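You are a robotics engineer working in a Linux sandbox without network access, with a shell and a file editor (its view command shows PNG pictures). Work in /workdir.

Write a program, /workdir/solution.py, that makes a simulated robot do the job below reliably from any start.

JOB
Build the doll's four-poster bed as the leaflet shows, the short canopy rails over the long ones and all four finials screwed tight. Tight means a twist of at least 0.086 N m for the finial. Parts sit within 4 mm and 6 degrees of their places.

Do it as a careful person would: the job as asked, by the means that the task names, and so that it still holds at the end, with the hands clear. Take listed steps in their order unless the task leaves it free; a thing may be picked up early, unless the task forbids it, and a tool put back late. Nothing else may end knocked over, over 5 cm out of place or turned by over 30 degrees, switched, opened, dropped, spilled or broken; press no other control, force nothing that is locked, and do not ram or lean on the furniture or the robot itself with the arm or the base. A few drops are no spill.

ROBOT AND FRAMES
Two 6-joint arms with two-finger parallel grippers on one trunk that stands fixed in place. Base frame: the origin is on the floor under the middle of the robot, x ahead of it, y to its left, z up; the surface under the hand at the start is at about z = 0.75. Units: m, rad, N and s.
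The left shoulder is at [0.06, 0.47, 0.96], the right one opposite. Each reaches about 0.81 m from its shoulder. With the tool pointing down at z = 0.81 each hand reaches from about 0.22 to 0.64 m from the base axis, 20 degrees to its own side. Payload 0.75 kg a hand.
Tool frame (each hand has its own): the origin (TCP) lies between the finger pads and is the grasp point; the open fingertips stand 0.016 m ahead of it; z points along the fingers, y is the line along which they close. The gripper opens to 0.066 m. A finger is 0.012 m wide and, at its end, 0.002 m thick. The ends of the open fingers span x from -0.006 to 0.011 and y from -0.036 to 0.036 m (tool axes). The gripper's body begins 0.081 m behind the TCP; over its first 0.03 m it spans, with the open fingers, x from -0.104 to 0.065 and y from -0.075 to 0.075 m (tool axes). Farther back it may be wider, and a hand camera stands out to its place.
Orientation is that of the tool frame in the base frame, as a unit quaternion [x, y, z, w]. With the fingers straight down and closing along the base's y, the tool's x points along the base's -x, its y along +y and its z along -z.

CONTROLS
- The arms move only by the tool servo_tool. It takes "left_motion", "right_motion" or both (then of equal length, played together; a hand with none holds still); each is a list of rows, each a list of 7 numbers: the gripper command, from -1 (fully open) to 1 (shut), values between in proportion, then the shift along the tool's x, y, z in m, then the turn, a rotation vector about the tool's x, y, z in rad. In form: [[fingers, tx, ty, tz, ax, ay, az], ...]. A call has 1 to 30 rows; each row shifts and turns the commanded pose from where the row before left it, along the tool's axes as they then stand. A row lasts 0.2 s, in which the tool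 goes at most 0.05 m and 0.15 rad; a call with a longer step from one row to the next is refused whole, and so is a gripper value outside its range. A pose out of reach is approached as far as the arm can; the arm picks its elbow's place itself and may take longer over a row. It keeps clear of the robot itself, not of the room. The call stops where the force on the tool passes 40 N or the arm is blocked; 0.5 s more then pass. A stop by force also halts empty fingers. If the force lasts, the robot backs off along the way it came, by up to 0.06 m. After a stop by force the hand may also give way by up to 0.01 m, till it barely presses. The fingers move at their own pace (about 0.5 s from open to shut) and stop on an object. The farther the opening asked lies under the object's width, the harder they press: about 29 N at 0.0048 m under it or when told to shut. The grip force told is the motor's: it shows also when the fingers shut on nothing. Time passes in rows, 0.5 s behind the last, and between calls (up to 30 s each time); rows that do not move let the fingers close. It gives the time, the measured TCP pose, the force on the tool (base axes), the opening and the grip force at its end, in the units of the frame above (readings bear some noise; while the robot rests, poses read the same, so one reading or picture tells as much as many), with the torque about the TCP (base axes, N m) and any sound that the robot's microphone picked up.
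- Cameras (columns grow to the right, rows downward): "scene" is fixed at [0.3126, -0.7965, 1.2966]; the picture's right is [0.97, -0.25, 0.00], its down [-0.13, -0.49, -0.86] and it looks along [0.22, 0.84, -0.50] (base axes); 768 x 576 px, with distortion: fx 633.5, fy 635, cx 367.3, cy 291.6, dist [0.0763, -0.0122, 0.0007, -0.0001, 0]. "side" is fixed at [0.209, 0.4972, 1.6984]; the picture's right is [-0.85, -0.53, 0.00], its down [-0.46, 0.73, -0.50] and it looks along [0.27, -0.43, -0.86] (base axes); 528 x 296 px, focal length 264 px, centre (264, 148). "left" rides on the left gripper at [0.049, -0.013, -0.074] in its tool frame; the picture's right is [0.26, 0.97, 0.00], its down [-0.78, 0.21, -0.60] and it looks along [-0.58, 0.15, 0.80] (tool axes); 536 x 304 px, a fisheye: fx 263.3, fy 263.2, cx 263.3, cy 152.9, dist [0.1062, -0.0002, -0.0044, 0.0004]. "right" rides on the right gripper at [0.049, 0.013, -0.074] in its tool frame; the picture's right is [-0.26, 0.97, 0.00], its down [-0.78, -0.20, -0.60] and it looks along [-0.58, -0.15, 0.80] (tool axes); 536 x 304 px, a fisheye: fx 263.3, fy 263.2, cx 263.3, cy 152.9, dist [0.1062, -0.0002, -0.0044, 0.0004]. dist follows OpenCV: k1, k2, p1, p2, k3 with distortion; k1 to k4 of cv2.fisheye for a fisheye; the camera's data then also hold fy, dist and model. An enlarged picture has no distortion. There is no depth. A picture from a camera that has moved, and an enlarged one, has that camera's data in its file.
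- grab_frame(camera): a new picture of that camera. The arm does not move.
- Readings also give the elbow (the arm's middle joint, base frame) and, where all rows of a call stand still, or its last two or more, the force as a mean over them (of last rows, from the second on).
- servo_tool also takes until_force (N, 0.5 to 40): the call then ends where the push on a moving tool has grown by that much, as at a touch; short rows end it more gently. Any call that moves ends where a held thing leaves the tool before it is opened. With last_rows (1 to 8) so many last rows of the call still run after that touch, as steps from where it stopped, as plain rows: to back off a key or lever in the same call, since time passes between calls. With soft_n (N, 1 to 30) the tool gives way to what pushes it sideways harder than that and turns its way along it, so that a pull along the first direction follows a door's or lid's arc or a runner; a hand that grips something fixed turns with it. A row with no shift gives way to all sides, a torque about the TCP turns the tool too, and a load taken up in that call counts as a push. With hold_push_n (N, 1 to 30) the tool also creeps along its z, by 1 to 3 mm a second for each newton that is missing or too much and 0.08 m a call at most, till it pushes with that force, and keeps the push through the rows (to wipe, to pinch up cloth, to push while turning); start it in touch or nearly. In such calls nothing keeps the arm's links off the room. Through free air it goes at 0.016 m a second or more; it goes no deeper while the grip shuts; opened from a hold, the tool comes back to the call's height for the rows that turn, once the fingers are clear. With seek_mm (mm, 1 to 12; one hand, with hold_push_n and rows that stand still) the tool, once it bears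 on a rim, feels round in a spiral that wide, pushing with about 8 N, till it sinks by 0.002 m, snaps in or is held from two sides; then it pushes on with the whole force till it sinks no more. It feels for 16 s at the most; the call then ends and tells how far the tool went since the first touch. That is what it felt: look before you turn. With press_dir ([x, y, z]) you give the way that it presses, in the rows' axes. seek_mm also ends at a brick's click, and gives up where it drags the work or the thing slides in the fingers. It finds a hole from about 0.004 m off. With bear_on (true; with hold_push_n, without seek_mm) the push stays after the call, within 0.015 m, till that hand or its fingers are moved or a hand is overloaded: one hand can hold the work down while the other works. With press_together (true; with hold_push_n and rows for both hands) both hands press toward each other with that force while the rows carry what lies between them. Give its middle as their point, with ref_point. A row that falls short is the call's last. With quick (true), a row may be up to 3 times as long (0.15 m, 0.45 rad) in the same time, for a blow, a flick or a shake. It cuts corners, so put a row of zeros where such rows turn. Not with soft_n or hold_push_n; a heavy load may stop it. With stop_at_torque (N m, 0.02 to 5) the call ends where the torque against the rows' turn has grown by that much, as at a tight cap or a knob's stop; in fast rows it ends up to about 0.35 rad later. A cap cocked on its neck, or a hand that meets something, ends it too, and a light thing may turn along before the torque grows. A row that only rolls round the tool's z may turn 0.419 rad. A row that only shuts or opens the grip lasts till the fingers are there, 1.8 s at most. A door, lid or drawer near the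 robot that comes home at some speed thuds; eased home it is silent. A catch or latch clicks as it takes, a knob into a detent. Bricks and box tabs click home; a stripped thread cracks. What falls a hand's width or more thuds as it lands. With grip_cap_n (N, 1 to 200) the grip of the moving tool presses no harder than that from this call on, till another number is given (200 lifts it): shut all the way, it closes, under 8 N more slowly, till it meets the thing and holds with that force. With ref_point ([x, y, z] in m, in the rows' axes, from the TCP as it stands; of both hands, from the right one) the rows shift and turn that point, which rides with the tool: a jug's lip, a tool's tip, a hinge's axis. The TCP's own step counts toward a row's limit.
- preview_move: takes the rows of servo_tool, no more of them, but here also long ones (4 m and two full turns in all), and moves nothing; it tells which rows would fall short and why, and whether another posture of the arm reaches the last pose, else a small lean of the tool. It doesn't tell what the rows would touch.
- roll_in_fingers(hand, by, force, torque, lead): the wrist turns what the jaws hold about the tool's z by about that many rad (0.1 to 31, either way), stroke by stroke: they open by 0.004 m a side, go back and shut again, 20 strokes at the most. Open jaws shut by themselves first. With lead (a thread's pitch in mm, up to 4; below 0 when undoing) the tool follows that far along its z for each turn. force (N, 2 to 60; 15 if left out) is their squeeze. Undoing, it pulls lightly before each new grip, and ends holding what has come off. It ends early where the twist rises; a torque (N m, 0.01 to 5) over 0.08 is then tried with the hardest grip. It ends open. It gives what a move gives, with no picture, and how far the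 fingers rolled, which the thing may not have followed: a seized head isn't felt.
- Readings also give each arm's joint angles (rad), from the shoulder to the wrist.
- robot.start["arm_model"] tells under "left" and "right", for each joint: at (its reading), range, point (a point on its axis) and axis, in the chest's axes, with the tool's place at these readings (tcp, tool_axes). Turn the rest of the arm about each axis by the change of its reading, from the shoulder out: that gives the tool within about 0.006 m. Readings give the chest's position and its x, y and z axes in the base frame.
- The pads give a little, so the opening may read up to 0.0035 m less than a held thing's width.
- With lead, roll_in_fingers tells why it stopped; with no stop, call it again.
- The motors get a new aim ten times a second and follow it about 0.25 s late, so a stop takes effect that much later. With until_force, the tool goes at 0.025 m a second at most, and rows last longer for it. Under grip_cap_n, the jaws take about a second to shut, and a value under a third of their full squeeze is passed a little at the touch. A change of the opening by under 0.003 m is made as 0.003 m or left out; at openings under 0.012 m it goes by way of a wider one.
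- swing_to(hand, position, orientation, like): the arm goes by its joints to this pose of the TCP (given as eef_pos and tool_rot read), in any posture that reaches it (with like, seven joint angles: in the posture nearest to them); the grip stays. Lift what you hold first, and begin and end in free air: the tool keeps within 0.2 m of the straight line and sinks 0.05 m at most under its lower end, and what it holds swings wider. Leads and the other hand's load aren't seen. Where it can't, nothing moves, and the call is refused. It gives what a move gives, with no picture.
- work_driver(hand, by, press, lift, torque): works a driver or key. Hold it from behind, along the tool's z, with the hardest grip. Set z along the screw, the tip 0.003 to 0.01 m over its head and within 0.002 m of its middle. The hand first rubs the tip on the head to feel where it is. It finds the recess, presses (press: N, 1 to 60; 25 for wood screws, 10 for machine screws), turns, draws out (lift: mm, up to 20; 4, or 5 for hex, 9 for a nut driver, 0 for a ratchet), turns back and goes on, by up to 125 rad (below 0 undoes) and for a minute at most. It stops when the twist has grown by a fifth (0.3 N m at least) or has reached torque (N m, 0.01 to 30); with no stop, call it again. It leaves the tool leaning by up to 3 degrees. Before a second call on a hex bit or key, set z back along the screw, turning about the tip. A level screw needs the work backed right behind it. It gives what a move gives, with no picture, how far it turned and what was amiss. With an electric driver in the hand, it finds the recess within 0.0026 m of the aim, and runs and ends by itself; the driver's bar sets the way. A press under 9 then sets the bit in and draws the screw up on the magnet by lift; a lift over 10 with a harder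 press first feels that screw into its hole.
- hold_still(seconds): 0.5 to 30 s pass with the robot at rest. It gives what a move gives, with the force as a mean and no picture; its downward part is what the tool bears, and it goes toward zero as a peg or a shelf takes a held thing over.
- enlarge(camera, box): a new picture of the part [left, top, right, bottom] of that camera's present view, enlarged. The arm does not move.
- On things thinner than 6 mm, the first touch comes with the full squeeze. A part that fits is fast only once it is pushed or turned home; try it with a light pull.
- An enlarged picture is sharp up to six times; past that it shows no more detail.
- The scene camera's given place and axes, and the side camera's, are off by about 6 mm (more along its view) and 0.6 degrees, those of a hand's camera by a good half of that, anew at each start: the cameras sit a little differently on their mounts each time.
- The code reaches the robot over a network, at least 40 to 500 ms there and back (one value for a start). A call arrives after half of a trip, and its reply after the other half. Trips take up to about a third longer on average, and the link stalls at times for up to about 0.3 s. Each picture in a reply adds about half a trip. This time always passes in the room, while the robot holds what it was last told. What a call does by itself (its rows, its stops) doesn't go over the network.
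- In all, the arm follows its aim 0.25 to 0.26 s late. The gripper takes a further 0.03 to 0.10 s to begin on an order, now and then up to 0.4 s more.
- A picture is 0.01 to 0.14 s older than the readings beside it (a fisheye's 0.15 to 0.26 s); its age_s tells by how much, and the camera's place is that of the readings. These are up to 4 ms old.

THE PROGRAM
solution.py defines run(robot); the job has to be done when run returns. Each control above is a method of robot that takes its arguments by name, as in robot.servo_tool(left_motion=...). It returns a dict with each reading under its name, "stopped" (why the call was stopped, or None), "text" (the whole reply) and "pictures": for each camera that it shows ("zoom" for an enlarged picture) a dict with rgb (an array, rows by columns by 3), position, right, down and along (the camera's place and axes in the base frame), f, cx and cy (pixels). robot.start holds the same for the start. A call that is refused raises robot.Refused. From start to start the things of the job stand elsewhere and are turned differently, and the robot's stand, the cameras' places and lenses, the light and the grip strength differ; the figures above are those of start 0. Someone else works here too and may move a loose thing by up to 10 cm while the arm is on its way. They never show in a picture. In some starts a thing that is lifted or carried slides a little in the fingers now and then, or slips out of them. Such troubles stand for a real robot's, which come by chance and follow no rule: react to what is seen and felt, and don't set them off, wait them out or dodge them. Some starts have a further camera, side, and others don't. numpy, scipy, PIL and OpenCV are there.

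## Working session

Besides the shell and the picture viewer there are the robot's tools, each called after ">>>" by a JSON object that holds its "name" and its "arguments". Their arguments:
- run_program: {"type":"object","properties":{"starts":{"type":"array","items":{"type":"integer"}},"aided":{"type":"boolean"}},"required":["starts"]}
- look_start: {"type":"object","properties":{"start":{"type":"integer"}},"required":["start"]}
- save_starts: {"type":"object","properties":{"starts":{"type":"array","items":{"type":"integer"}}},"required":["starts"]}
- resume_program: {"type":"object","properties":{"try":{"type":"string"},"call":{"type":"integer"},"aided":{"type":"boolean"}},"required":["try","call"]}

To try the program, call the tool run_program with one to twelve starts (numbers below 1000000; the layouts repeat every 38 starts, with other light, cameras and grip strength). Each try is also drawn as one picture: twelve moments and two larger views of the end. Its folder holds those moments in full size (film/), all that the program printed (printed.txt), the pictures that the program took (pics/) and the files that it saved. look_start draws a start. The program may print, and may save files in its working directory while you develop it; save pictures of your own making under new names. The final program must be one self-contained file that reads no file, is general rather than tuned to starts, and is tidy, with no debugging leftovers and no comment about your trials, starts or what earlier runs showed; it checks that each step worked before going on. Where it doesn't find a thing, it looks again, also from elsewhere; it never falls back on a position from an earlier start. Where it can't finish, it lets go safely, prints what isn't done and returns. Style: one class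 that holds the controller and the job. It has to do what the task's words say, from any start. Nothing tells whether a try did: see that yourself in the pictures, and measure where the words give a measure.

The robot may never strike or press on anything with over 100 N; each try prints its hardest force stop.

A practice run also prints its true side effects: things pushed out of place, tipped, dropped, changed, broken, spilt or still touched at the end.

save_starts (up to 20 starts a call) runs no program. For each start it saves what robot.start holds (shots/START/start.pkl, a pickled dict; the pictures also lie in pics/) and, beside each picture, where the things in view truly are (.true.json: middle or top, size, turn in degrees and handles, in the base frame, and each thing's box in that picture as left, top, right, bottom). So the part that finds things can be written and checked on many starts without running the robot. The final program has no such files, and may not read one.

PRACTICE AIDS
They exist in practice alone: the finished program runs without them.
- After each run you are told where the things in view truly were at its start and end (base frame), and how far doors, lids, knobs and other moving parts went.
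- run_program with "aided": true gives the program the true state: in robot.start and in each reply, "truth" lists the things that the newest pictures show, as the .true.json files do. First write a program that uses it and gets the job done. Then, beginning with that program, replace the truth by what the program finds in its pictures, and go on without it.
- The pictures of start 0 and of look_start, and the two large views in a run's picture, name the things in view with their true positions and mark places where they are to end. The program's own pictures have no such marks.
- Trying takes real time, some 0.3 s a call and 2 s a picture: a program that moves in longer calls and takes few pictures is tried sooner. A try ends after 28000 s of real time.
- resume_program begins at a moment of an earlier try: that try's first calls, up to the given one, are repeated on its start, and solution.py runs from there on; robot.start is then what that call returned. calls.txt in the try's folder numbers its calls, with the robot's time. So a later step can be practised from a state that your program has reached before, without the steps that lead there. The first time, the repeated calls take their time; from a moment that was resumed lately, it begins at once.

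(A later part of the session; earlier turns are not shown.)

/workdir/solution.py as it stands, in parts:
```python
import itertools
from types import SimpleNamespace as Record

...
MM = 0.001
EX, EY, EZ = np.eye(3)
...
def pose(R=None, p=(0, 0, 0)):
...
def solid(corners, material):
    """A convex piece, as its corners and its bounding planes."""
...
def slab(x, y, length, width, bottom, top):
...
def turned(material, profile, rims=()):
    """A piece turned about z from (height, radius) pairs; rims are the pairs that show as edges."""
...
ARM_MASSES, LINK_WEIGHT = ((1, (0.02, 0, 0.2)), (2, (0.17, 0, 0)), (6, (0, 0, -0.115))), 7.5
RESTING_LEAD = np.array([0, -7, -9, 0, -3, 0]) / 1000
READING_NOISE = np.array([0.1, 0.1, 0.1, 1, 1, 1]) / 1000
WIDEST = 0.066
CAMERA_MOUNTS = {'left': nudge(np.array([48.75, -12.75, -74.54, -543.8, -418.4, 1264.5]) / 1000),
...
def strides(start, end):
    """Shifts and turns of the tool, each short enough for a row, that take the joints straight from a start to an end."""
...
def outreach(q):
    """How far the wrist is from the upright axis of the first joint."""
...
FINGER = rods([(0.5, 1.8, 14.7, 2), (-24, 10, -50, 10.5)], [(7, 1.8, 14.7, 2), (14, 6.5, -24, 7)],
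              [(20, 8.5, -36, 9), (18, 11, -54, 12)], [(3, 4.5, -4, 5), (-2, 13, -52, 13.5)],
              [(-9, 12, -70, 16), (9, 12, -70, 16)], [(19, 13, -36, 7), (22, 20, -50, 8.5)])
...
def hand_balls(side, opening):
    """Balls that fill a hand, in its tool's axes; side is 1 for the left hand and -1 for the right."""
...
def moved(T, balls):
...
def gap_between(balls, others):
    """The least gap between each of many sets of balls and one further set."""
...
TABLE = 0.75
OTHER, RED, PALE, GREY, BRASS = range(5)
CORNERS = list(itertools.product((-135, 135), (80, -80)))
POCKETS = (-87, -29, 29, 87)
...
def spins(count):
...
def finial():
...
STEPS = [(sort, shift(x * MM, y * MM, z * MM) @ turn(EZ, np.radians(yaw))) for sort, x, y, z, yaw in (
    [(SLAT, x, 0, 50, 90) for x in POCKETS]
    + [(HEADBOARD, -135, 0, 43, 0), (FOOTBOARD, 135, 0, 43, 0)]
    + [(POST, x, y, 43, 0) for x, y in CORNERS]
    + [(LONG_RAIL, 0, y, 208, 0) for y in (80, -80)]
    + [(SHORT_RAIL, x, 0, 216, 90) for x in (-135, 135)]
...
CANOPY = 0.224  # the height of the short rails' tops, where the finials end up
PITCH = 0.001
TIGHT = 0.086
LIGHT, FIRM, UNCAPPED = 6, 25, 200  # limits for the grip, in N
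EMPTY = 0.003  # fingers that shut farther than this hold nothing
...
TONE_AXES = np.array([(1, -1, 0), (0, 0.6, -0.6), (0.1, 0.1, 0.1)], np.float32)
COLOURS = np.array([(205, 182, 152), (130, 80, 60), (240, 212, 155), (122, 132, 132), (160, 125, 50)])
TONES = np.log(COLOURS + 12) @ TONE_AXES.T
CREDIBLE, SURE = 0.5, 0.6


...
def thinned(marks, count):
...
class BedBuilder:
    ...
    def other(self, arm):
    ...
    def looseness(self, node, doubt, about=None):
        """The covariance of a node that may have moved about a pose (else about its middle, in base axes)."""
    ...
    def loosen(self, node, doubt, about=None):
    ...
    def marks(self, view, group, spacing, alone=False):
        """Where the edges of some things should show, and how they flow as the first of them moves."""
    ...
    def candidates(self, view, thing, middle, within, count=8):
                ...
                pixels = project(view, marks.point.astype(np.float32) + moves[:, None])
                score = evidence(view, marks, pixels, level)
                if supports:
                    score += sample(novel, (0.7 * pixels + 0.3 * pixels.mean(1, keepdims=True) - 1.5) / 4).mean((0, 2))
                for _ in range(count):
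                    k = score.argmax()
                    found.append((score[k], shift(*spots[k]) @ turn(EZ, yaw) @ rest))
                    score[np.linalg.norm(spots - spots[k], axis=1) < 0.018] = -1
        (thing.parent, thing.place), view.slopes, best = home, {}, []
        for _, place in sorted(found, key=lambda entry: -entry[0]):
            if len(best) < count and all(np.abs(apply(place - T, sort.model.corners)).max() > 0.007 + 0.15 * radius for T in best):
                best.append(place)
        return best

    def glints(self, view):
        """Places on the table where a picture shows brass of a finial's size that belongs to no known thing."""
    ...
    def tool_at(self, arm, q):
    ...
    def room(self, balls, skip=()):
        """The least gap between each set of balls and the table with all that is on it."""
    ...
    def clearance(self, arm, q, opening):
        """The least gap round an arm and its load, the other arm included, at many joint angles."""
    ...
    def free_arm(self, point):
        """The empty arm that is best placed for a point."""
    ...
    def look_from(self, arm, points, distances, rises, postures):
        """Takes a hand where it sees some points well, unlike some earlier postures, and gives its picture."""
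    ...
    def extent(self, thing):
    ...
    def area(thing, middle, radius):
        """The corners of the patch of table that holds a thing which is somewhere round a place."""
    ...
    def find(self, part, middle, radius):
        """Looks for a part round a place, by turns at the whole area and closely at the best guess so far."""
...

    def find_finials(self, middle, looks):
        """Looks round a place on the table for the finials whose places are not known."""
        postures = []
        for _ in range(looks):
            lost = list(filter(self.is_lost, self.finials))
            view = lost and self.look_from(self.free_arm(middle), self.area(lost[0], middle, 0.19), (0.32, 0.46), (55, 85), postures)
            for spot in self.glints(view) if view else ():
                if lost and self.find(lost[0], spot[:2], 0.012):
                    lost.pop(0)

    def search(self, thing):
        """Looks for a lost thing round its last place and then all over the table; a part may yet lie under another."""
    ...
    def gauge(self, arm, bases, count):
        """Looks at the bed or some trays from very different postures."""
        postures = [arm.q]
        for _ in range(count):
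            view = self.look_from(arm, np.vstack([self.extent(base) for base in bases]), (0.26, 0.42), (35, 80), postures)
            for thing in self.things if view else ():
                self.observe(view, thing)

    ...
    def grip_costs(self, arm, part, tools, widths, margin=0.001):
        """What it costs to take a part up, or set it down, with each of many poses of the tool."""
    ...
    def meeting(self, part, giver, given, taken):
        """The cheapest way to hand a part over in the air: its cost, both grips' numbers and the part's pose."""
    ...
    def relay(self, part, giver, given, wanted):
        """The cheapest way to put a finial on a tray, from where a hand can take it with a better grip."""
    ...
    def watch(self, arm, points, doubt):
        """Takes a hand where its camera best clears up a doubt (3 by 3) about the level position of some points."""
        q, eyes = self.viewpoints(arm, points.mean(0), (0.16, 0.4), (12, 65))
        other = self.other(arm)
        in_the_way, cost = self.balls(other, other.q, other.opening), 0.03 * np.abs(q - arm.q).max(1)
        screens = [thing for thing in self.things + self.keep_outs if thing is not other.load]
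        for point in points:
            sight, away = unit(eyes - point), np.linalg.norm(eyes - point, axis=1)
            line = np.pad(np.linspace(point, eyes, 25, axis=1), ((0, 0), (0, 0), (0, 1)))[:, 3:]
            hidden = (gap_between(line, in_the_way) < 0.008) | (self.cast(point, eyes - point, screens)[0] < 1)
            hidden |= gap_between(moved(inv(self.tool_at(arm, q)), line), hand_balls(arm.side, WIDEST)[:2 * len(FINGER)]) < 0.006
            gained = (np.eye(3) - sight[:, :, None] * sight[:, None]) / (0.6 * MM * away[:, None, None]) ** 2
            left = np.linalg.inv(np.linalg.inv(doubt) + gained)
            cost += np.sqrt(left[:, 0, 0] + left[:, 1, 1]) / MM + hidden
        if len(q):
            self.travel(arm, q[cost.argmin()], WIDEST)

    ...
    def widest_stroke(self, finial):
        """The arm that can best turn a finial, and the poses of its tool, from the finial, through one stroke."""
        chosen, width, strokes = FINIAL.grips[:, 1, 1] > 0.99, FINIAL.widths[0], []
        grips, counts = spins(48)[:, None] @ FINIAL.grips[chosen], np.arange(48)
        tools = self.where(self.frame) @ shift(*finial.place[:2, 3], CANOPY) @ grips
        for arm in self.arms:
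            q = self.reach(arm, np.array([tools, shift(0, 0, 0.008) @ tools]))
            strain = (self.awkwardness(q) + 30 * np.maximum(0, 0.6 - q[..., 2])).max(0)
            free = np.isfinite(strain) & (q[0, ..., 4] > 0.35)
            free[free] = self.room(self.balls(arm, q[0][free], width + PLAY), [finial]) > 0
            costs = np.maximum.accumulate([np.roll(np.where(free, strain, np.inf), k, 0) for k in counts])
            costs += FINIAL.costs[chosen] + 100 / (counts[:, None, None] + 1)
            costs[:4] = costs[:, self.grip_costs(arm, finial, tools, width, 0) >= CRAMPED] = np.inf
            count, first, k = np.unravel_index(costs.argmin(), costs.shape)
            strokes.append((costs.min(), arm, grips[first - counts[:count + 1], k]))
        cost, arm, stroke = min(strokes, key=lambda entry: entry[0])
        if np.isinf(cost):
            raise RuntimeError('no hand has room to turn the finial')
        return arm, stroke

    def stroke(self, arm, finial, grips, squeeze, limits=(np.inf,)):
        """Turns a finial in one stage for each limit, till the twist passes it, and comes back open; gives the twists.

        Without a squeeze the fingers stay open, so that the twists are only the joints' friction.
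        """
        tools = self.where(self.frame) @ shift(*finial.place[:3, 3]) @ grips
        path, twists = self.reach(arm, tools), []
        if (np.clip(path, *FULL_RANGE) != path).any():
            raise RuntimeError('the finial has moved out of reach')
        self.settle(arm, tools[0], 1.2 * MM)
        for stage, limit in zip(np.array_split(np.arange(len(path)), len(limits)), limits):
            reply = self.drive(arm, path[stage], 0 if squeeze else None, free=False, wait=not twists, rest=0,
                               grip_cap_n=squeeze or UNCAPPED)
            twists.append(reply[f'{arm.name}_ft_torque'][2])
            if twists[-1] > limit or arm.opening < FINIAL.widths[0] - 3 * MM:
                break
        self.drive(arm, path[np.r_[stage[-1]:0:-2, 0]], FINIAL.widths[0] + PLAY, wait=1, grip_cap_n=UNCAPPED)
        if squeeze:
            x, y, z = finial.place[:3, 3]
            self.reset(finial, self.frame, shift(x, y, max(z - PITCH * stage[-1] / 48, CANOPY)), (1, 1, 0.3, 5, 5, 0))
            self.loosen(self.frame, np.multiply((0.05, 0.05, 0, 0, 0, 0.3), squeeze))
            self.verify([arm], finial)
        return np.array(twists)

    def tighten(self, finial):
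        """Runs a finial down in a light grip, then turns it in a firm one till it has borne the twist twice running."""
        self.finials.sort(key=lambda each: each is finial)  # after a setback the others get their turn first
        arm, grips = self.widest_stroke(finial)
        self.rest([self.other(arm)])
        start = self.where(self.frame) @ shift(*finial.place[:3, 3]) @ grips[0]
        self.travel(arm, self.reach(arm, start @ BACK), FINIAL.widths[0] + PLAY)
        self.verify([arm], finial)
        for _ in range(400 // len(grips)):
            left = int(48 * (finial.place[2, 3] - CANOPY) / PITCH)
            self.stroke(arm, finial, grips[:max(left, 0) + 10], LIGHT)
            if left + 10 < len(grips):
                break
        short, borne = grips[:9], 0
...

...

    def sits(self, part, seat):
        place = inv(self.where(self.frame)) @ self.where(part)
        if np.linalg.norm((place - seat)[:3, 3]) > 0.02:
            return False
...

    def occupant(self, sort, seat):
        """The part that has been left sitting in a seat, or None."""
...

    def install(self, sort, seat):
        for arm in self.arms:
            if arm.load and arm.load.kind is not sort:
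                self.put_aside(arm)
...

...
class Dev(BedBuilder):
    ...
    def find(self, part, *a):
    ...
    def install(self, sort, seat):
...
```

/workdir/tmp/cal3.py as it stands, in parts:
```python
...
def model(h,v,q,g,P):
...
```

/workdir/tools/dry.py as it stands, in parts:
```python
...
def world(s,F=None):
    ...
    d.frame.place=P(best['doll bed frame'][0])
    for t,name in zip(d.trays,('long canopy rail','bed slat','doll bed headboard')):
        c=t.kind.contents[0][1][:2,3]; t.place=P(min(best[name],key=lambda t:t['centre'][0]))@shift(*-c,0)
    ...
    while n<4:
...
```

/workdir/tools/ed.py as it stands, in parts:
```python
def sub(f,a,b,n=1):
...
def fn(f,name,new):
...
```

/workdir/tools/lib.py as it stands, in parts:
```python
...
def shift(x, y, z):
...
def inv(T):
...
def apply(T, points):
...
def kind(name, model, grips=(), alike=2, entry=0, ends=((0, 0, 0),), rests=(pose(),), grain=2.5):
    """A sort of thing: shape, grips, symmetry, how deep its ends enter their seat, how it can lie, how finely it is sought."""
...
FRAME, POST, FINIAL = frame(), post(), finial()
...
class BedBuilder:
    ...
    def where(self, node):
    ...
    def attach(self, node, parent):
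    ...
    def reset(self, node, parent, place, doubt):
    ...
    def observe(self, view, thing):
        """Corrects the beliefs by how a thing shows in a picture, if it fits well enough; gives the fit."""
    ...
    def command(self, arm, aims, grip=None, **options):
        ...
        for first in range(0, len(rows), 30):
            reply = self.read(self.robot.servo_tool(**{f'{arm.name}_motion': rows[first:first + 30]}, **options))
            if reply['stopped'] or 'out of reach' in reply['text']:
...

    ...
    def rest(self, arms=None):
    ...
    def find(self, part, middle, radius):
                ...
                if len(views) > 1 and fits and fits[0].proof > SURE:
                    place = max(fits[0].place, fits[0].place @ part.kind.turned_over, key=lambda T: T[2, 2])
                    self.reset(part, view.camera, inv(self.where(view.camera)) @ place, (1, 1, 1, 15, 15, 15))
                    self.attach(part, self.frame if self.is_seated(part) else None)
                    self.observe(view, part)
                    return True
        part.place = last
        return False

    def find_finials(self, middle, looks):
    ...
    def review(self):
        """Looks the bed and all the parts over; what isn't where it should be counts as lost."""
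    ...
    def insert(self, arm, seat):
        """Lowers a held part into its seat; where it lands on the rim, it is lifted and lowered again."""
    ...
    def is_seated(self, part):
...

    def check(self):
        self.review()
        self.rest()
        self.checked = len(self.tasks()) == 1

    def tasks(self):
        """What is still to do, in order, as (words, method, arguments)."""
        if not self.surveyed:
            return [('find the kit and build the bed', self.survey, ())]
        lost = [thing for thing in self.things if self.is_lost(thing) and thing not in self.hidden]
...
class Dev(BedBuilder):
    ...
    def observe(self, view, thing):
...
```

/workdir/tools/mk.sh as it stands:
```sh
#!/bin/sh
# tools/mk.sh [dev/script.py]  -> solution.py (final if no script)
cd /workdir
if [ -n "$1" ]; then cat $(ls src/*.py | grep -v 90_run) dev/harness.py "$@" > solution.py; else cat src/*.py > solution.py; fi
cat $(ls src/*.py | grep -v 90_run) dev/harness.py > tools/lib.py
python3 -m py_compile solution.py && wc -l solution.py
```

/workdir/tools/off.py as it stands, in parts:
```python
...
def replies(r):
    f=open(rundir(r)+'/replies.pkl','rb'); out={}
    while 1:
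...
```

View /workdir/tmp/a.png

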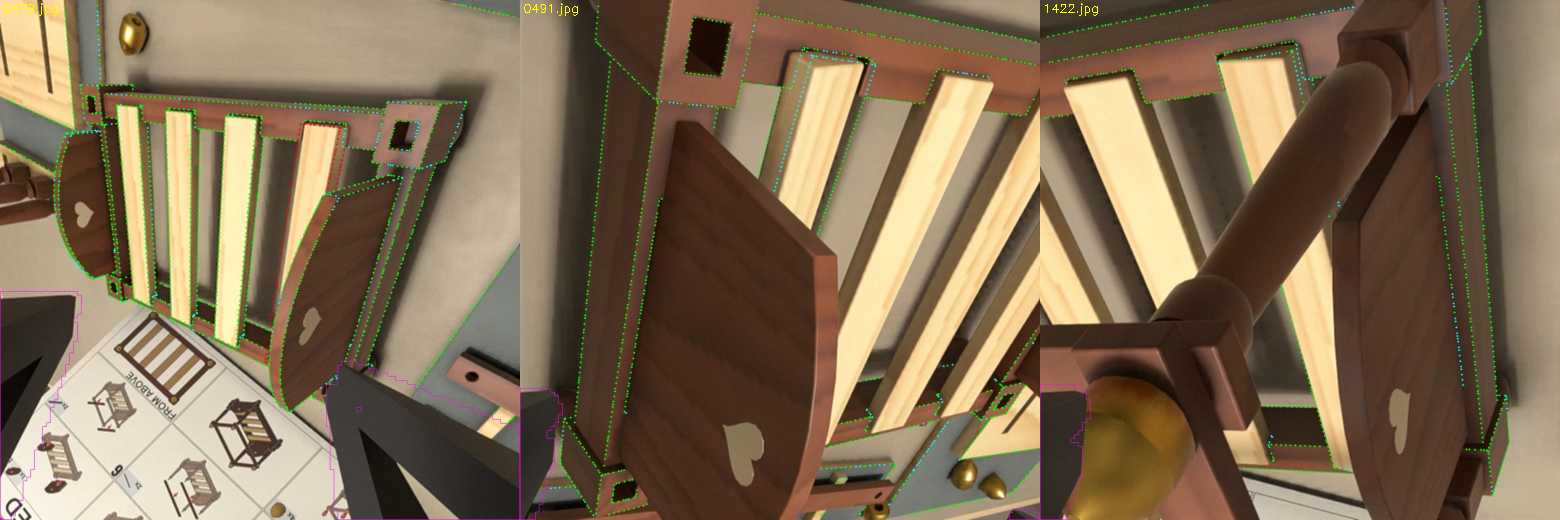

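```bash
cd /workdir && cat tools/ov.sh; sed -i 's#^cd #rm -f /workdir/tmp/a.png; cd #' tools/ov.sh; ls runs/032_start88/ov | grep -E '^00(7[0-9])|^08(0[0-9]|1|2)' | tr '\n' ' '; tools/ov.sh 32.88 4 400 74 76 806 816 818 820 825 827
```

```text
#!/bin/sh
# tools/ov.sh run.start cols width n n n
r=$(printf '/workdir/runs/%03d_start%s' ${1%.*} ${1#*.}); c=$2; w=$3; shift 3
cd $r/ov; python3 /workdir/tools/mont.py /workdir/tmp/a.png $c $w $(for n in "$@"; do printf '%04d.jpg ' $n; done)
0070.jpg 0072.jpg 0074.jpg 0076.jpg 0078.jpg 0803.jpg 0804.jpg 0806.jpg 0810.jpg 0812.jpg 0814.jpg 0816.jpg 0818.jpg 0820.jpg 0825.jpg 0827.jpg 0829.jpg 
```

View /workdir/tmp/a.png

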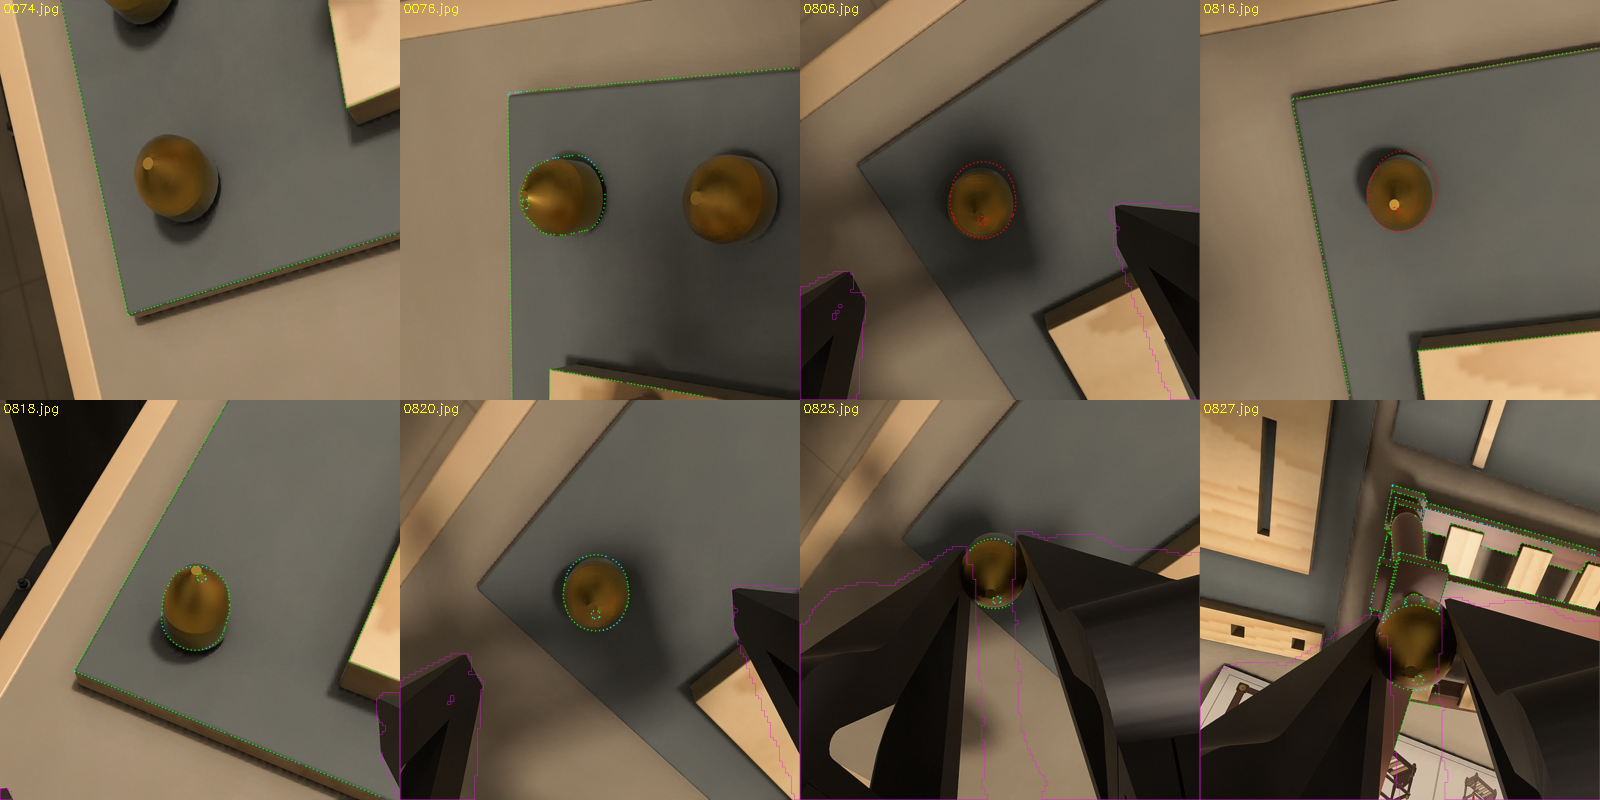

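```bash
cd /workdir && cat > tmp/moves.py <<'E'
import sys; sys.path.insert(0,'/workdir/tools')
from off import *
# jumps of things far from both hands
for d in sorted(glob.glob('/workdir/runs/0[23]*_start*')):
    if not os.path.exists(d+'/replies.pkl'): continue
    r='%d.%s'%(int(d.split('/')[-1][:3]),d.split('start')[1]); R=replies(r); known=[]; hands=[]; out=[]
    for n in sorted(R):
        name,k,rep=R[n]
        if name=='servo_tool': hands+= [rep['left_eef_pos'],rep['right_eef_pos']]
        elif rep.get('truth'):
            for t in rep['truth']:
                p=np.array(t[1])
                if not any(a==t[0] and np.linalg.norm(b-p)<0.006 for a,b in known):
                    cnt=sum(a==t[0] for a,b in known); lim={'bed slat':4,'bedpost':4,'long canopy rail':2,'short canopy rail':2}.get(t[0],1)
                    known.append((t[0],p))
                    if cnt>=lim and np.linalg.norm(np.array(hands[-8:])-p,axis=1).min()>0.14: out.append((n,t[0],(p*1e3).round()))
    print(r,len(R),out[:5])
E
python3 tmp/moves.py 2>&1 | sed 's/array//g' | cut -c1-260
```

```text
Traceback (most recent call last):
  File "/workdir/tmp/moves.py", line 12, in <module>
    p=np.(t[1])
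               ~^^^
KeyError: 1
```

```bash
cd /workdir && sed -i "s#runs/0\[23\]\*_start\*')):#runs/029_start*')+glob.glob('/workdir/runs/03[12]_start*')):#" tmp/moves.py && python3 tmp/moves.py 2>&1 | sed 's/array//g' | cut -c1-260
```

```text
31.82 1424 [(1281, 'bedpost', ([ 421., -169.,  888.])), (1304, 'bedpost', ([ 580., -180.,  888.])), (1310, 'bed slat', ([508., -68., 805.])), (1310, 'long canopy rail', ([430., -34., 962.])), (1320, 'bed slat', ([ 503., -127.,  805.]))]
31.83 1214 [(1031, 'bedpost', ([415., -72., 887.])), (1059, 'doll bed footboard', ([494., -76., 827.])), (1101, 'doll bed headboard', ([512., 193., 845.])), (1101, 'bedpost', ([432., 198., 888.])), (1113, 'bed slat', ([511., 146., 805.]))]
31.84 1322 [(326, 'doll bed frame', ([531., 113., 780.])), (368, 'bed slat', ([531., 142., 805.])), (882, 'doll bed frame', ([536., 108., 780.])), (882, 'bed slat', ([533.,  21., 805.])), (882, 'bed slat', ([534.,  79., 805.]))]
31.85 1154 [(821, 'short canopy rail', ([ 450., -130.,  970.])), (949, 'bed slat', ([493.,  86., 805.])), (949, 'bedpost', ([ 529., -147.,  888.])), (964, 'doll bed headboard', ([504., 133., 845.])), (964, 'bedpost', ([426., 149., 887.]))]
31.86 1582 [(1328, 'bedpost', ([594., 112., 888.])), (1328, 'long canopy rail', ([613., -23., 962.])), (1336, 'bed slat', ([ 546., -119.,  805.])), (1336, 'bed slat', ([538., -61., 805.])), (1392, 'doll bed headboard', ([515., 102., 845.]))]
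31.87 1255 [(653, 'finial', ([343., -33., 768.])), (1176, 'bedpost', ([ 429., -183.,  888.]))]
32.88 1216 []
32.89 1245 [(1094, 'bed slat', ([538., -17., 805.])), (1094, 'doll bed footboard', ([542., -65., 827.])), (1094, 'bedpost', ([463., -71., 887.])), (1141, 'doll bed frame', ([527.,  67., 780.])), (1141, 'bed slat', ([529.,  38., 805.]))]
32.90 1177 [(1060, 'bed slat', ([526., 120., 805.]))]
32.91 1190 [(877, 'doll bed frame', ([515., -37., 780.])), (877, 'bed slat', ([ 510., -124.,  805.])), (941, 'long canopy rail', ([435., -31., 962.])), (1037, 'doll bed footboard', ([ 507., -171.,  827.])), (1117, 'bed slat', ([511., -66., 805.]))]
32.92 1286 [(431, 'bed slat', ([ 516., -182.,  805.])), (431, 'bed slat', ([ 518., -124.,  805.])), (431, 'doll bed footboard', ([ 514., -231.,  827.])), (762, 'bedpost', ([606.,  35., 888.])), (863, 'bed slat', ([524., -10., 805.]))]
32.93 1380 [(1151, 'doll bed footboard', ([ 579., -145.,  827.])), (1157, 'bedpost', ([ 497., -146.,  888.])), (1171, 'bed slat', ([575., -97., 805.])), (1177, 'doll bed frame', ([574., -11., 780.])), (1177, 'bed slat', ([574., -40., 805.]))]
```

```bash
cd /workdir && python3 - <<'E'
import sys; sys.path.insert(0,'tools')
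from ed import *
sub('60','''                    place = max(fits[0].place, fits[0].place @ part.kind.turned_over, key=lambda T: T[2, 2])
                    self.reset(part, view.camera, inv(self.where(view.camera)) @ place, (1, 1, 1, 15, 15, 15))
                    self.attach(part, self.frame if self.is_seated(part) else None)
                    self.observe(view, part)
                    return True
        part.place = last
        return False
''','''                    self.adopt(view, part, fits[0].place)
                    return True
        part.place = last
        return False

    def adopt(self, view, part, place):
        """Believes a part to be where it has been found in the latest picture."""
        place, middle = max(place, place @ part.kind.turned_over, key=lambda T: T[2, 2]), part.kind.model.middle
        if part.kind is FINIAL and place[2, 2] > 0.95:  # a slight tilt is the shadow at its foot
            place = shift(*apply(place, middle) - middle)
        self.reset(part, view.camera, inv(self.where(view.camera)) @ place, (1, 1, 1, 15, 15, 15))
        self.attach(part, self.frame if self.is_seated(part) else None)
        self.observe(view, part)
''')
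fn('80','check','''
    def check(self):
        """Looks the finished bed over and takes the hands away."""
        self.review()
        self.rest()
        if len(self.tasks()) > 1:
            raise RuntimeError('not every part shows in its place')
        self.checked = True
''')
E
awk 'length>120 {print FILENAME":"FNR": "$0}' src/*.py
```

```text
src/10_geom.py:162:     return Record(solids=[solid(np.r_[ring[k] + half, ring[k] - half], material) for k in pieces], edges=edges, flanks=[])
src/15_arm.py:49:     """Shifts and turns of the tool, each short enough for a row, that take the joints straight from a start to an end."""
src/20_models.py:31:     """A sort of thing: shape, grips, symmetry, how deep its ends enter their seat, how it can lie, how finely it is sought."""
src/20_models.py:37:     sort = Record(name=name, model=model, alike=spins(alike), entry=entry * MM, ends=np.array(ends) * MM, grain=grain * MM,
src/20_models.py:81:     model = shape(blocks(RED, [slab(0, 0, 10.8, 10.8, 0, 17), slab(0, 0, 19.8, 19.8, 17, 42)]), turned(RED, profile, [-1]),
src/30_belief.py:141:                 self.covariance[arm.tool.states, arm.tool.states] += fresh * np.diag(np.repeat([0.2e-3, 1.3e-3], 3) ** 2)
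src/40_seeing.py:125:         """The pose near a guess that pictures from several sides bear out best, and how well in its weakest direction."""
src/40_seeing.py:129:             doubt = share * self.looseness(part, (10, 10, 10, *turns * 1000), part.place @ shift(*part.kind.model.middle))
src/40_seeing.py:130:             sights = [(view, thinned(marks, 90)) for view in views if len((marks := self.marks(view, [part], 6)).pixel) >= 8]
src/40_seeing.py:142:         """How deep a part, if raised a little, would lie inside another thing; the trays have slots for all but finials."""
src/40_seeing.py:202:             if len(best) < count and all(np.abs(apply(place - T, sort.model.corners)).max() > 0.007 + 0.15 * radius for T in best):
src/50_moving.py:50:         rows = [[float(1 - 2 * arm.grip / WIDEST), *step] for leg in zip([arm.aim] + aims, aims) for step in strides(*leg)]
src/50_moving.py:80:         """Joint angles, on from some others, that give the tool a pose, or come as close to it as their range allows."""
src/50_moving.py:122:                 if outreach(path).min() < min(0.1, outreach(arm.q) - MM) or (self.clearance(arm, path, opening) < wanted).any():
src/60_survey.py:28:         arm, distances = self.free_arm(points.mean(0)), np.add((0.16, 0.28), min(0.6 * np.ptp(points, axis=0).max(), 0.18))
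src/60_survey.py:100:         seats = [self.where(self.frame) @ seat for sort, seat in STEPS if sort is part.kind and not self.occupant(sort, seat)]
src/60_survey.py:130:             view = lost and self.look_from(self.free_arm(middle), self.area(lost[0], middle, 0.19), (0.32, 0.46), (55, 85), postures)
src/60_survey.py:168:             view = self.look_from(arm, np.vstack([self.extent(base) for base in bases]), (0.26, 0.42), (35, 80), postures)
src/70_planning.py:5:         """The cost of a posture: stretched, with a straight wrist, near a joint's end or like one that has just failed."""
src/70_planning.py:88:         best = np.concatenate([np.argsort(thither + onward + 99 * side * (places[:, 2, 2] > 0.9))[:25] for side in (1, -1)])
src/70_planning.py:111:             onward = min(self.grip_costs(arm, part, move @ place @ sort.approaches, sort.spans).min() for arm in self.arms)
src/70_planning.py:129:         """For each arm, what it costs to get a part into one of some seats from each grip, or by way of the other arm."""
src/70_planning.py:155:                 ways += [self.relay(part, arm, given, wanted) if sort is FINIAL else self.meeting(part, arm, given, others)]
src/75_handling.py:37:         """Brings the fingers round a part from just behind it, less open and less deep where it is cramped, and shuts them."""
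src/75_handling.py:51:         self.loosen(part, np.multiply((1, 1, 1, 30, 30, 30), 1 + (span - sort.widths[number]) / 0.002), self.where(arm.tool))
src/76_fitting.py:41:             hidden |= gap_between(moved(inv(self.tool_at(arm, q)), line), hand_balls(arm.side, WIDEST)[:2 * len(FINGER)]) < 0.006
src/76_fitting.py:49:         """Looks at a part's ends and at the bed round them, which may have moved as a whole; tells whether both show."""
```

```bash
cd /workdir && python3 - <<'E'
import sys; sys.path.insert(0,'tools')
from ed import *
sub('10','import itertools\n','''"""Builds the doll's four-poster bed with two arms.

The kit is found by fitting its shapes to the pictures of the hand cameras. Each part is carried over its seat,
lined up while the other hand's camera watches, lowered and seen to sit. Last, the finials are turned till they
bear the twist that is asked for.
"""
import itertools
''')
sub('10','''    return Record(solids=[solid(np.r_[ring[k] + half, ring[k] - half], material) for k in pieces], edges=edges, flanks=[])
''','''    solids = [solid(np.r_[ring[k] + half, ring[k] - half], material) for k in pieces]
    return Record(solids=solids, edges=edges, flanks=[])
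''')
sub('15','that take the joints straight from a start to an end.','that take the joints straight to new angles.')
sub('20','''    """A sort of thing: shape, grips, symmetry, how deep its ends enter their seat, how it can lie, how finely it is sought."""
''','''    """A sort of thing, with its shape and the grips that leave the hand room.

    It looks alike in so many turns about z, its ends enter their seat by entry, it can lie in the rests,
    and it is sought in pictures at the given grain.
    """
''')
sub('20','''    sort = Record(name=name, model=model, alike=spins(alike), entry=entry * MM, ends=np.array(ends) * MM, grain=grain * MM,
                  rests=[shift(*-apply(T, model.middle)[:2], -apply(T, model.corners)[:, 2].min()) @ T for T in rests],
                  turned_over=pose())
''','''    rests = [shift(*-apply(T, model.middle)[:2], -apply(T, model.corners)[:, 2].min()) @ T for T in rests]
    sort = Record(name=name, model=model, alike=spins(alike), entry=entry * MM, ends=np.array(ends) * MM,
                  rests=rests, grain=grain * MM, turned_over=pose())
''')
sub('20','''slab(0, 0, 19.8, 19.8, 17, 42)]), turned(RED, profile, [-1]),
                  turned(BRASS,''','''slab(0, 0, 19.8, 19.8, 17, 42)]),
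                  turned(RED, profile, [-1]), turned(BRASS,''')
sub('30','fresh * np.diag(np.repeat([0.2e-3, 1.3e-3], 3) ** 2)','fresh * np.diag(POSTURE_NOISE ** 2)')
sub('15','''READING_NOISE = np.array([0.1, 0.1, 0.1, 1, 1, 1]) / 1000
''','''READING_NOISE = np.repeat([0.0001, 0.001], 3)
POSTURE_NOISE = np.repeat([0.0002, 0.0013], 3)  # the part of the tool's error that is new in each posture
''')
sub('40','''"""The pose near a guess that pictures from several sides bear out best, and how well in its weakest direction."""''',
 '''"""The pose near a guess that several pictures bear out best, and how well in its weakest direction."""''')
sub('40','''            doubt = share * self.looseness(part, (10, 10, 10, *turns * 1000), part.place @ shift(*part.kind.model.middle))
            sights = [(view, thinned(marks, 90)) for view in views if len((marks := self.marks(view, [part], 6)).pixel) >= 8]
''','''            middle = part.place @ shift(*part.kind.model.middle)
            doubt = share * self.looseness(part, (10, 10, 10, *turns * 1000), middle)
            sights = [(view, thinned(marks, 90))
                      for view in views if len((marks := self.marks(view, [part], 6)).pixel) >= 8]
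''')
sub('40','''"""How deep a part, if raised a little, would lie inside another thing; the trays have slots for all but finials."""''',
 '''"""How deep a part, if raised a little, would lie in another thing; the trays have slots for all but finials."""''')
sub('40','''        (thing.parent, thing.place), view.slopes, best = home, {}, []
        for _, place in sorted(found, key=lambda entry: -entry[0]):
            if len(best) < count and all(np.abs(apply(place - T, sort.model.corners)).max() > 0.007 + 0.15 * radius for T in best):
''','''        (thing.parent, thing.place), view.slopes = home, {}
        best, apart = [], 0.007 + 0.15 * radius
        for _, place in sorted(found, key=lambda entry: -entry[0]):
            if len(best) < count and all(np.abs(apply(place - T, sort.model.corners)).max() > apart for T in best):
''')
sub('50','''        rows = [[float(1 - 2 * arm.grip / WIDEST), *step] for leg in zip([arm.aim] + aims, aims) for step in strides(*leg)]
''','''        fingers = float(1 - 2 * arm.grip / WIDEST)
        rows = [[fingers, *step] for leg in zip([arm.aim] + aims, aims) for step in strides(*leg)]
''')
sub('50','''"""Joint angles, on from some others, that give the tool a pose, or come as close to it as their range allows."""''',
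 '''"""Joint angles, on from some others, that bring the tool as close to a pose as their range allows."""''')
sub('50','''                if outreach(path).min() < min(0.1, outreach(arm.q) - MM) or (self.clearance(arm, path, opening) < wanted).any():
''','''                overhead = outreach(path).min() < min(0.1, outreach(arm.q) - MM)
                if overhead or (self.clearance(arm, path, opening) < wanted).any():
''')
sub('60','''        arm, distances = self.free_arm(points.mean(0)), np.add((0.16, 0.28), min(0.6 * np.ptp(points, axis=0).max(), 0.18))
        view = self.look_from(arm, points, distances, (40, 80), postures)
''','''        arm, size = self.free_arm(points.mean(0)), np.ptp(points, axis=0).max()
        view = self.look_from(arm, points, np.add((0.16, 0.28), min(0.6 * size, 0.18)), (40, 80), postures)
''')
sub('60','''        seats = [self.where(self.frame) @ seat for sort, seat in STEPS if sort is part.kind and not self.occupant(sort, seat)]
''','''        seats = [self.where(self.frame) @ seat
                 for sort, seat in STEPS if sort is part.kind and not self.occupant(sort, seat)]
''')
fn('60','find_finials','''
    def find_finials(self, middle, looks):
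        """Looks round a place on the table for the finials whose places are not known."""
        arm, postures = self.free_arm(middle), []
        for _ in range(looks):
            lost = list(filter(self.is_lost, self.finials))
            view = lost and self.look_from(arm, self.area(lost[0], middle, 0.19), (0.32, 0.46), (55, 85), postures)
            for spot in self.glints(view) if view else ():
                if lost and self.find(lost[0], spot[:2], 0.012):
                    lost.pop(0)
''')
sub('60','''        postures = [arm.q]
        for _ in range(count):
            view = self.look_from(arm, np.vstack([self.extent(base) for base in bases]), (0.26, 0.42), (35, 80), postures)
''','''        postures = [arm.q]
        for _ in range(count):
            points = np.vstack([self.extent(base) for base in bases])
            view = self.look_from(arm, points, (0.26, 0.42), (35, 80), postures)
''')
sub('70',"near a joint's end or like one that has just failed.","near a joint's end or like one that failed.")
sub('70','''        best = np.concatenate([np.argsort(thither + onward + 99 * side * (places[:, 2, 2] > 0.9))[:25] for side in (1, -1)])
''','''        upright = places[:, 2, 2] > 0.9
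        best = np.concatenate([np.argsort(thither + onward + 99 * others)[:25] for others in (upright, ~upright)])
''')
sub('70','''            onward = min(self.grip_costs(arm, part, move @ place @ sort.approaches, sort.spans).min() for arm in self.arms)
''','''            tools = move @ place @ sort.approaches
            onward = min(self.grip_costs(arm, part, tools, sort.spans).min() for arm in self.arms)
''')
sub('70','''"""For each arm, what it costs to get a part into one of some seats from each grip, or by way of the other arm."""''',
 '''"""For each arm and grip, the cost of getting a part into one of some seats, if need be by the other arm."""''')
sub('70','''                ways += [self.relay(part, arm, given, wanted) if sort is FINIAL else self.meeting(part, arm, given, others)]
''','''                ways.append(self.relay(part, arm, given, wanted) if sort is FINIAL
                            else self.meeting(part, arm, given, others))
''')
sub('75','''"""Brings the fingers round a part from just behind it, less open and less deep where it is cramped, and shuts them."""''',
 '''"""Brings the fingers round a part, less open and less deep where it is cramped, and shuts them."""''')
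sub('75','''        self.loosen(part, np.multiply((1, 1, 1, 30, 30, 30), 1 + (span - sort.widths[number]) / 0.002), self.where(arm.tool))
''','''        swing = 1 + (span - sort.widths[number]) / 0.002
        self.loosen(part, np.multiply((1, 1, 1, 30, 30, 30), swing), self.where(arm.tool))
''')
sub('76','''            hidden |= gap_between(moved(inv(self.tool_at(arm, q)), line), hand_balls(arm.side, WIDEST)[:2 * len(FINGER)]) < 0.006
''','''            hidden |= gap_between(moved(inv(self.tool_at(arm, q)), line), fingers) < 0.006
''')
sub('76','''if thing is not other.load]
''','''if thing is not other.load]
        fingers = hand_balls(arm.side, WIDEST)[:2 * len(FINGER)]
''')
sub('76','''which may have moved as a whole; tells whether both show.''','''which may have moved; tells whether both show.''')
# named steps of a stroke
sub('20','''PITCH = 0.001
TIGHT = 0.086
''','''PITCH = 0.001  # of the finials' thread
TIGHT = 0.086  # the twist that a finial must bear, in N m
NOTCHES = 48  # a finial is turned in so many steps to the full turn
''')
sub('77','spins(48)[:, None] @ FINIAL.grips[chosen], np.arange(48)','spins(NOTCHES)[:, None] @ FINIAL.grips[chosen], np.arange(NOTCHES)')
sub('77','''            x, y, z = finial.place[:3, 3]
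            self.reset(finial, self.frame, shift(x, y, max(z - PITCH * stage[-1] / 48, CANOPY)), (1, 1, 0.3, 5, 5, 0))
''','''            x, y, z = finial.place[:3, 3] - EZ * PITCH * stage[-1] / NOTCHES
            self.reset(finial, self.frame, shift(x, y, max(z, CANOPY)), (1, 1, 0.3, 5, 5, 0))
''')
sub('77','int(48 * (','int(NOTCHES * (')
sub('80','''    def sits(self, part, seat):
''','''    def sits(self, part, seat):
        """Whether a part is down in a seat; the canopy may sway with the posts."""
''')
sub('80','''    def install(self, sort, seat):
''','''    def install(self, sort, seat):
        """Does one step of the leaflet, and sees that the part sits."""
''')
sub('15','''RESTING_LEAD = np.array([0, -7, -9, 0, -3, 0]) / 1000
''','''RESTING_LEAD = np.array([0, -7, -9, 0, -3, 0]) / 1000  # of the command, at the start and after a stop
''')
sub('25','''CREDIBLE, SURE = 0.5, 0.6
''','''CREDIBLE, SURE = 0.5, 0.6  # shares of a thing's edges that a picture bears out
''')
sub('25','''(160, 125, 50)])
''','''(160, 125, 50)])  # by material
''')
sub('20','''OTHER, RED, PALE, GREY, BRASS = range(5)
''','''OTHER, RED, PALE, GREY, BRASS = range(5)  # materials
''')
E
awk 'length>120 {print FILENAME":"FNR": "$0}' src/*.py; tools/mk.sh; python3 -m pyflakes solution.py 2>&1 | head; (time python3 tools/dry.py 3 12) 2>&1 | tail -8 | cut -c1-250
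```

```text
2084 solution.py
python3.13: No module named pyflakes
3 [514. -69.] calls 180 rows 1877 overs 5 downs 0 cpu 46 l11/t45 r43/t0 l21/t25 r17/t45
12 [501. -52.] calls 172 rows 1801 overs 4 downs 0 cpu 38 l43/t0 l13/t45 r18/t45 r43/t0

real	1m28.869s
user	1m25.825s
sys	0m2.922s
```

```bash
cd /workdir && for s in 88 89 90 91 92 93; do rm -rf runs/032_start$s/pics; done; rm -rf tmp/src_v8; cp -r src tmp/src_v8; tools/mk.sh; cp solution.py keep/final_v8.py; grep -nE "open\(|pickle|say\(|print\(" solution.py; head -c 600 runs/032_start88/calls.txt; (for i in $(seq 1 100); do sleep 60; ps -eo rss,cputimes,cmd --sort=-rss | head -3 | cut -c1-100 | tail -2 | tr '\n' ' '; echo; done > tmp/mem.log 2>&1 &) 
```

```text
2084 solution.py
1977:    def is_open(self, sort, seat):
2051:                + [(f'fit a {step[0].name}', self.install, step) for step in STEPS if self.is_open(*step)]
2072:            print('Not done:', '; '.join(words for words, _, _ in tasks))
2078:            print(f'Setback while trying to {words}: {trouble}')
1 4.0 s servo_tool
2 7.3 s servo_tool
3 10.5 s servo_tool
4 10.9 s enlarge
5 19.1 s servo_tool
6 19.5 s enlarge
7 26.9 s servo_tool
8 30.0 s servo_tool
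9 30.4 s enlarge
10 34.4 s servo_tool
11 34.8 s enlarge
12 38.8 s servo_tool
13 39.2 s enlarge
14 46.1 s servo_tool
15 50.7 s servo_tool
16 51.1 s enlarge
17 58.6 s servo_tool
18 59.9 s servo_tool
19 60.2 s enlarge
20 65.6 s servo_tool
21 66.0 s enlarge
22 70.3 s servo_tool
23 70.7 s enlarge
24 78.2 s servo_tool
25 81.4 s servo_tool
26 81.8 s enlarge
27 85.5 s servo_tool
28 85.9 s enlarge
29 89.8 s servo_tool
30 90.2 s enlarge
31 98.2 s servo_t
```

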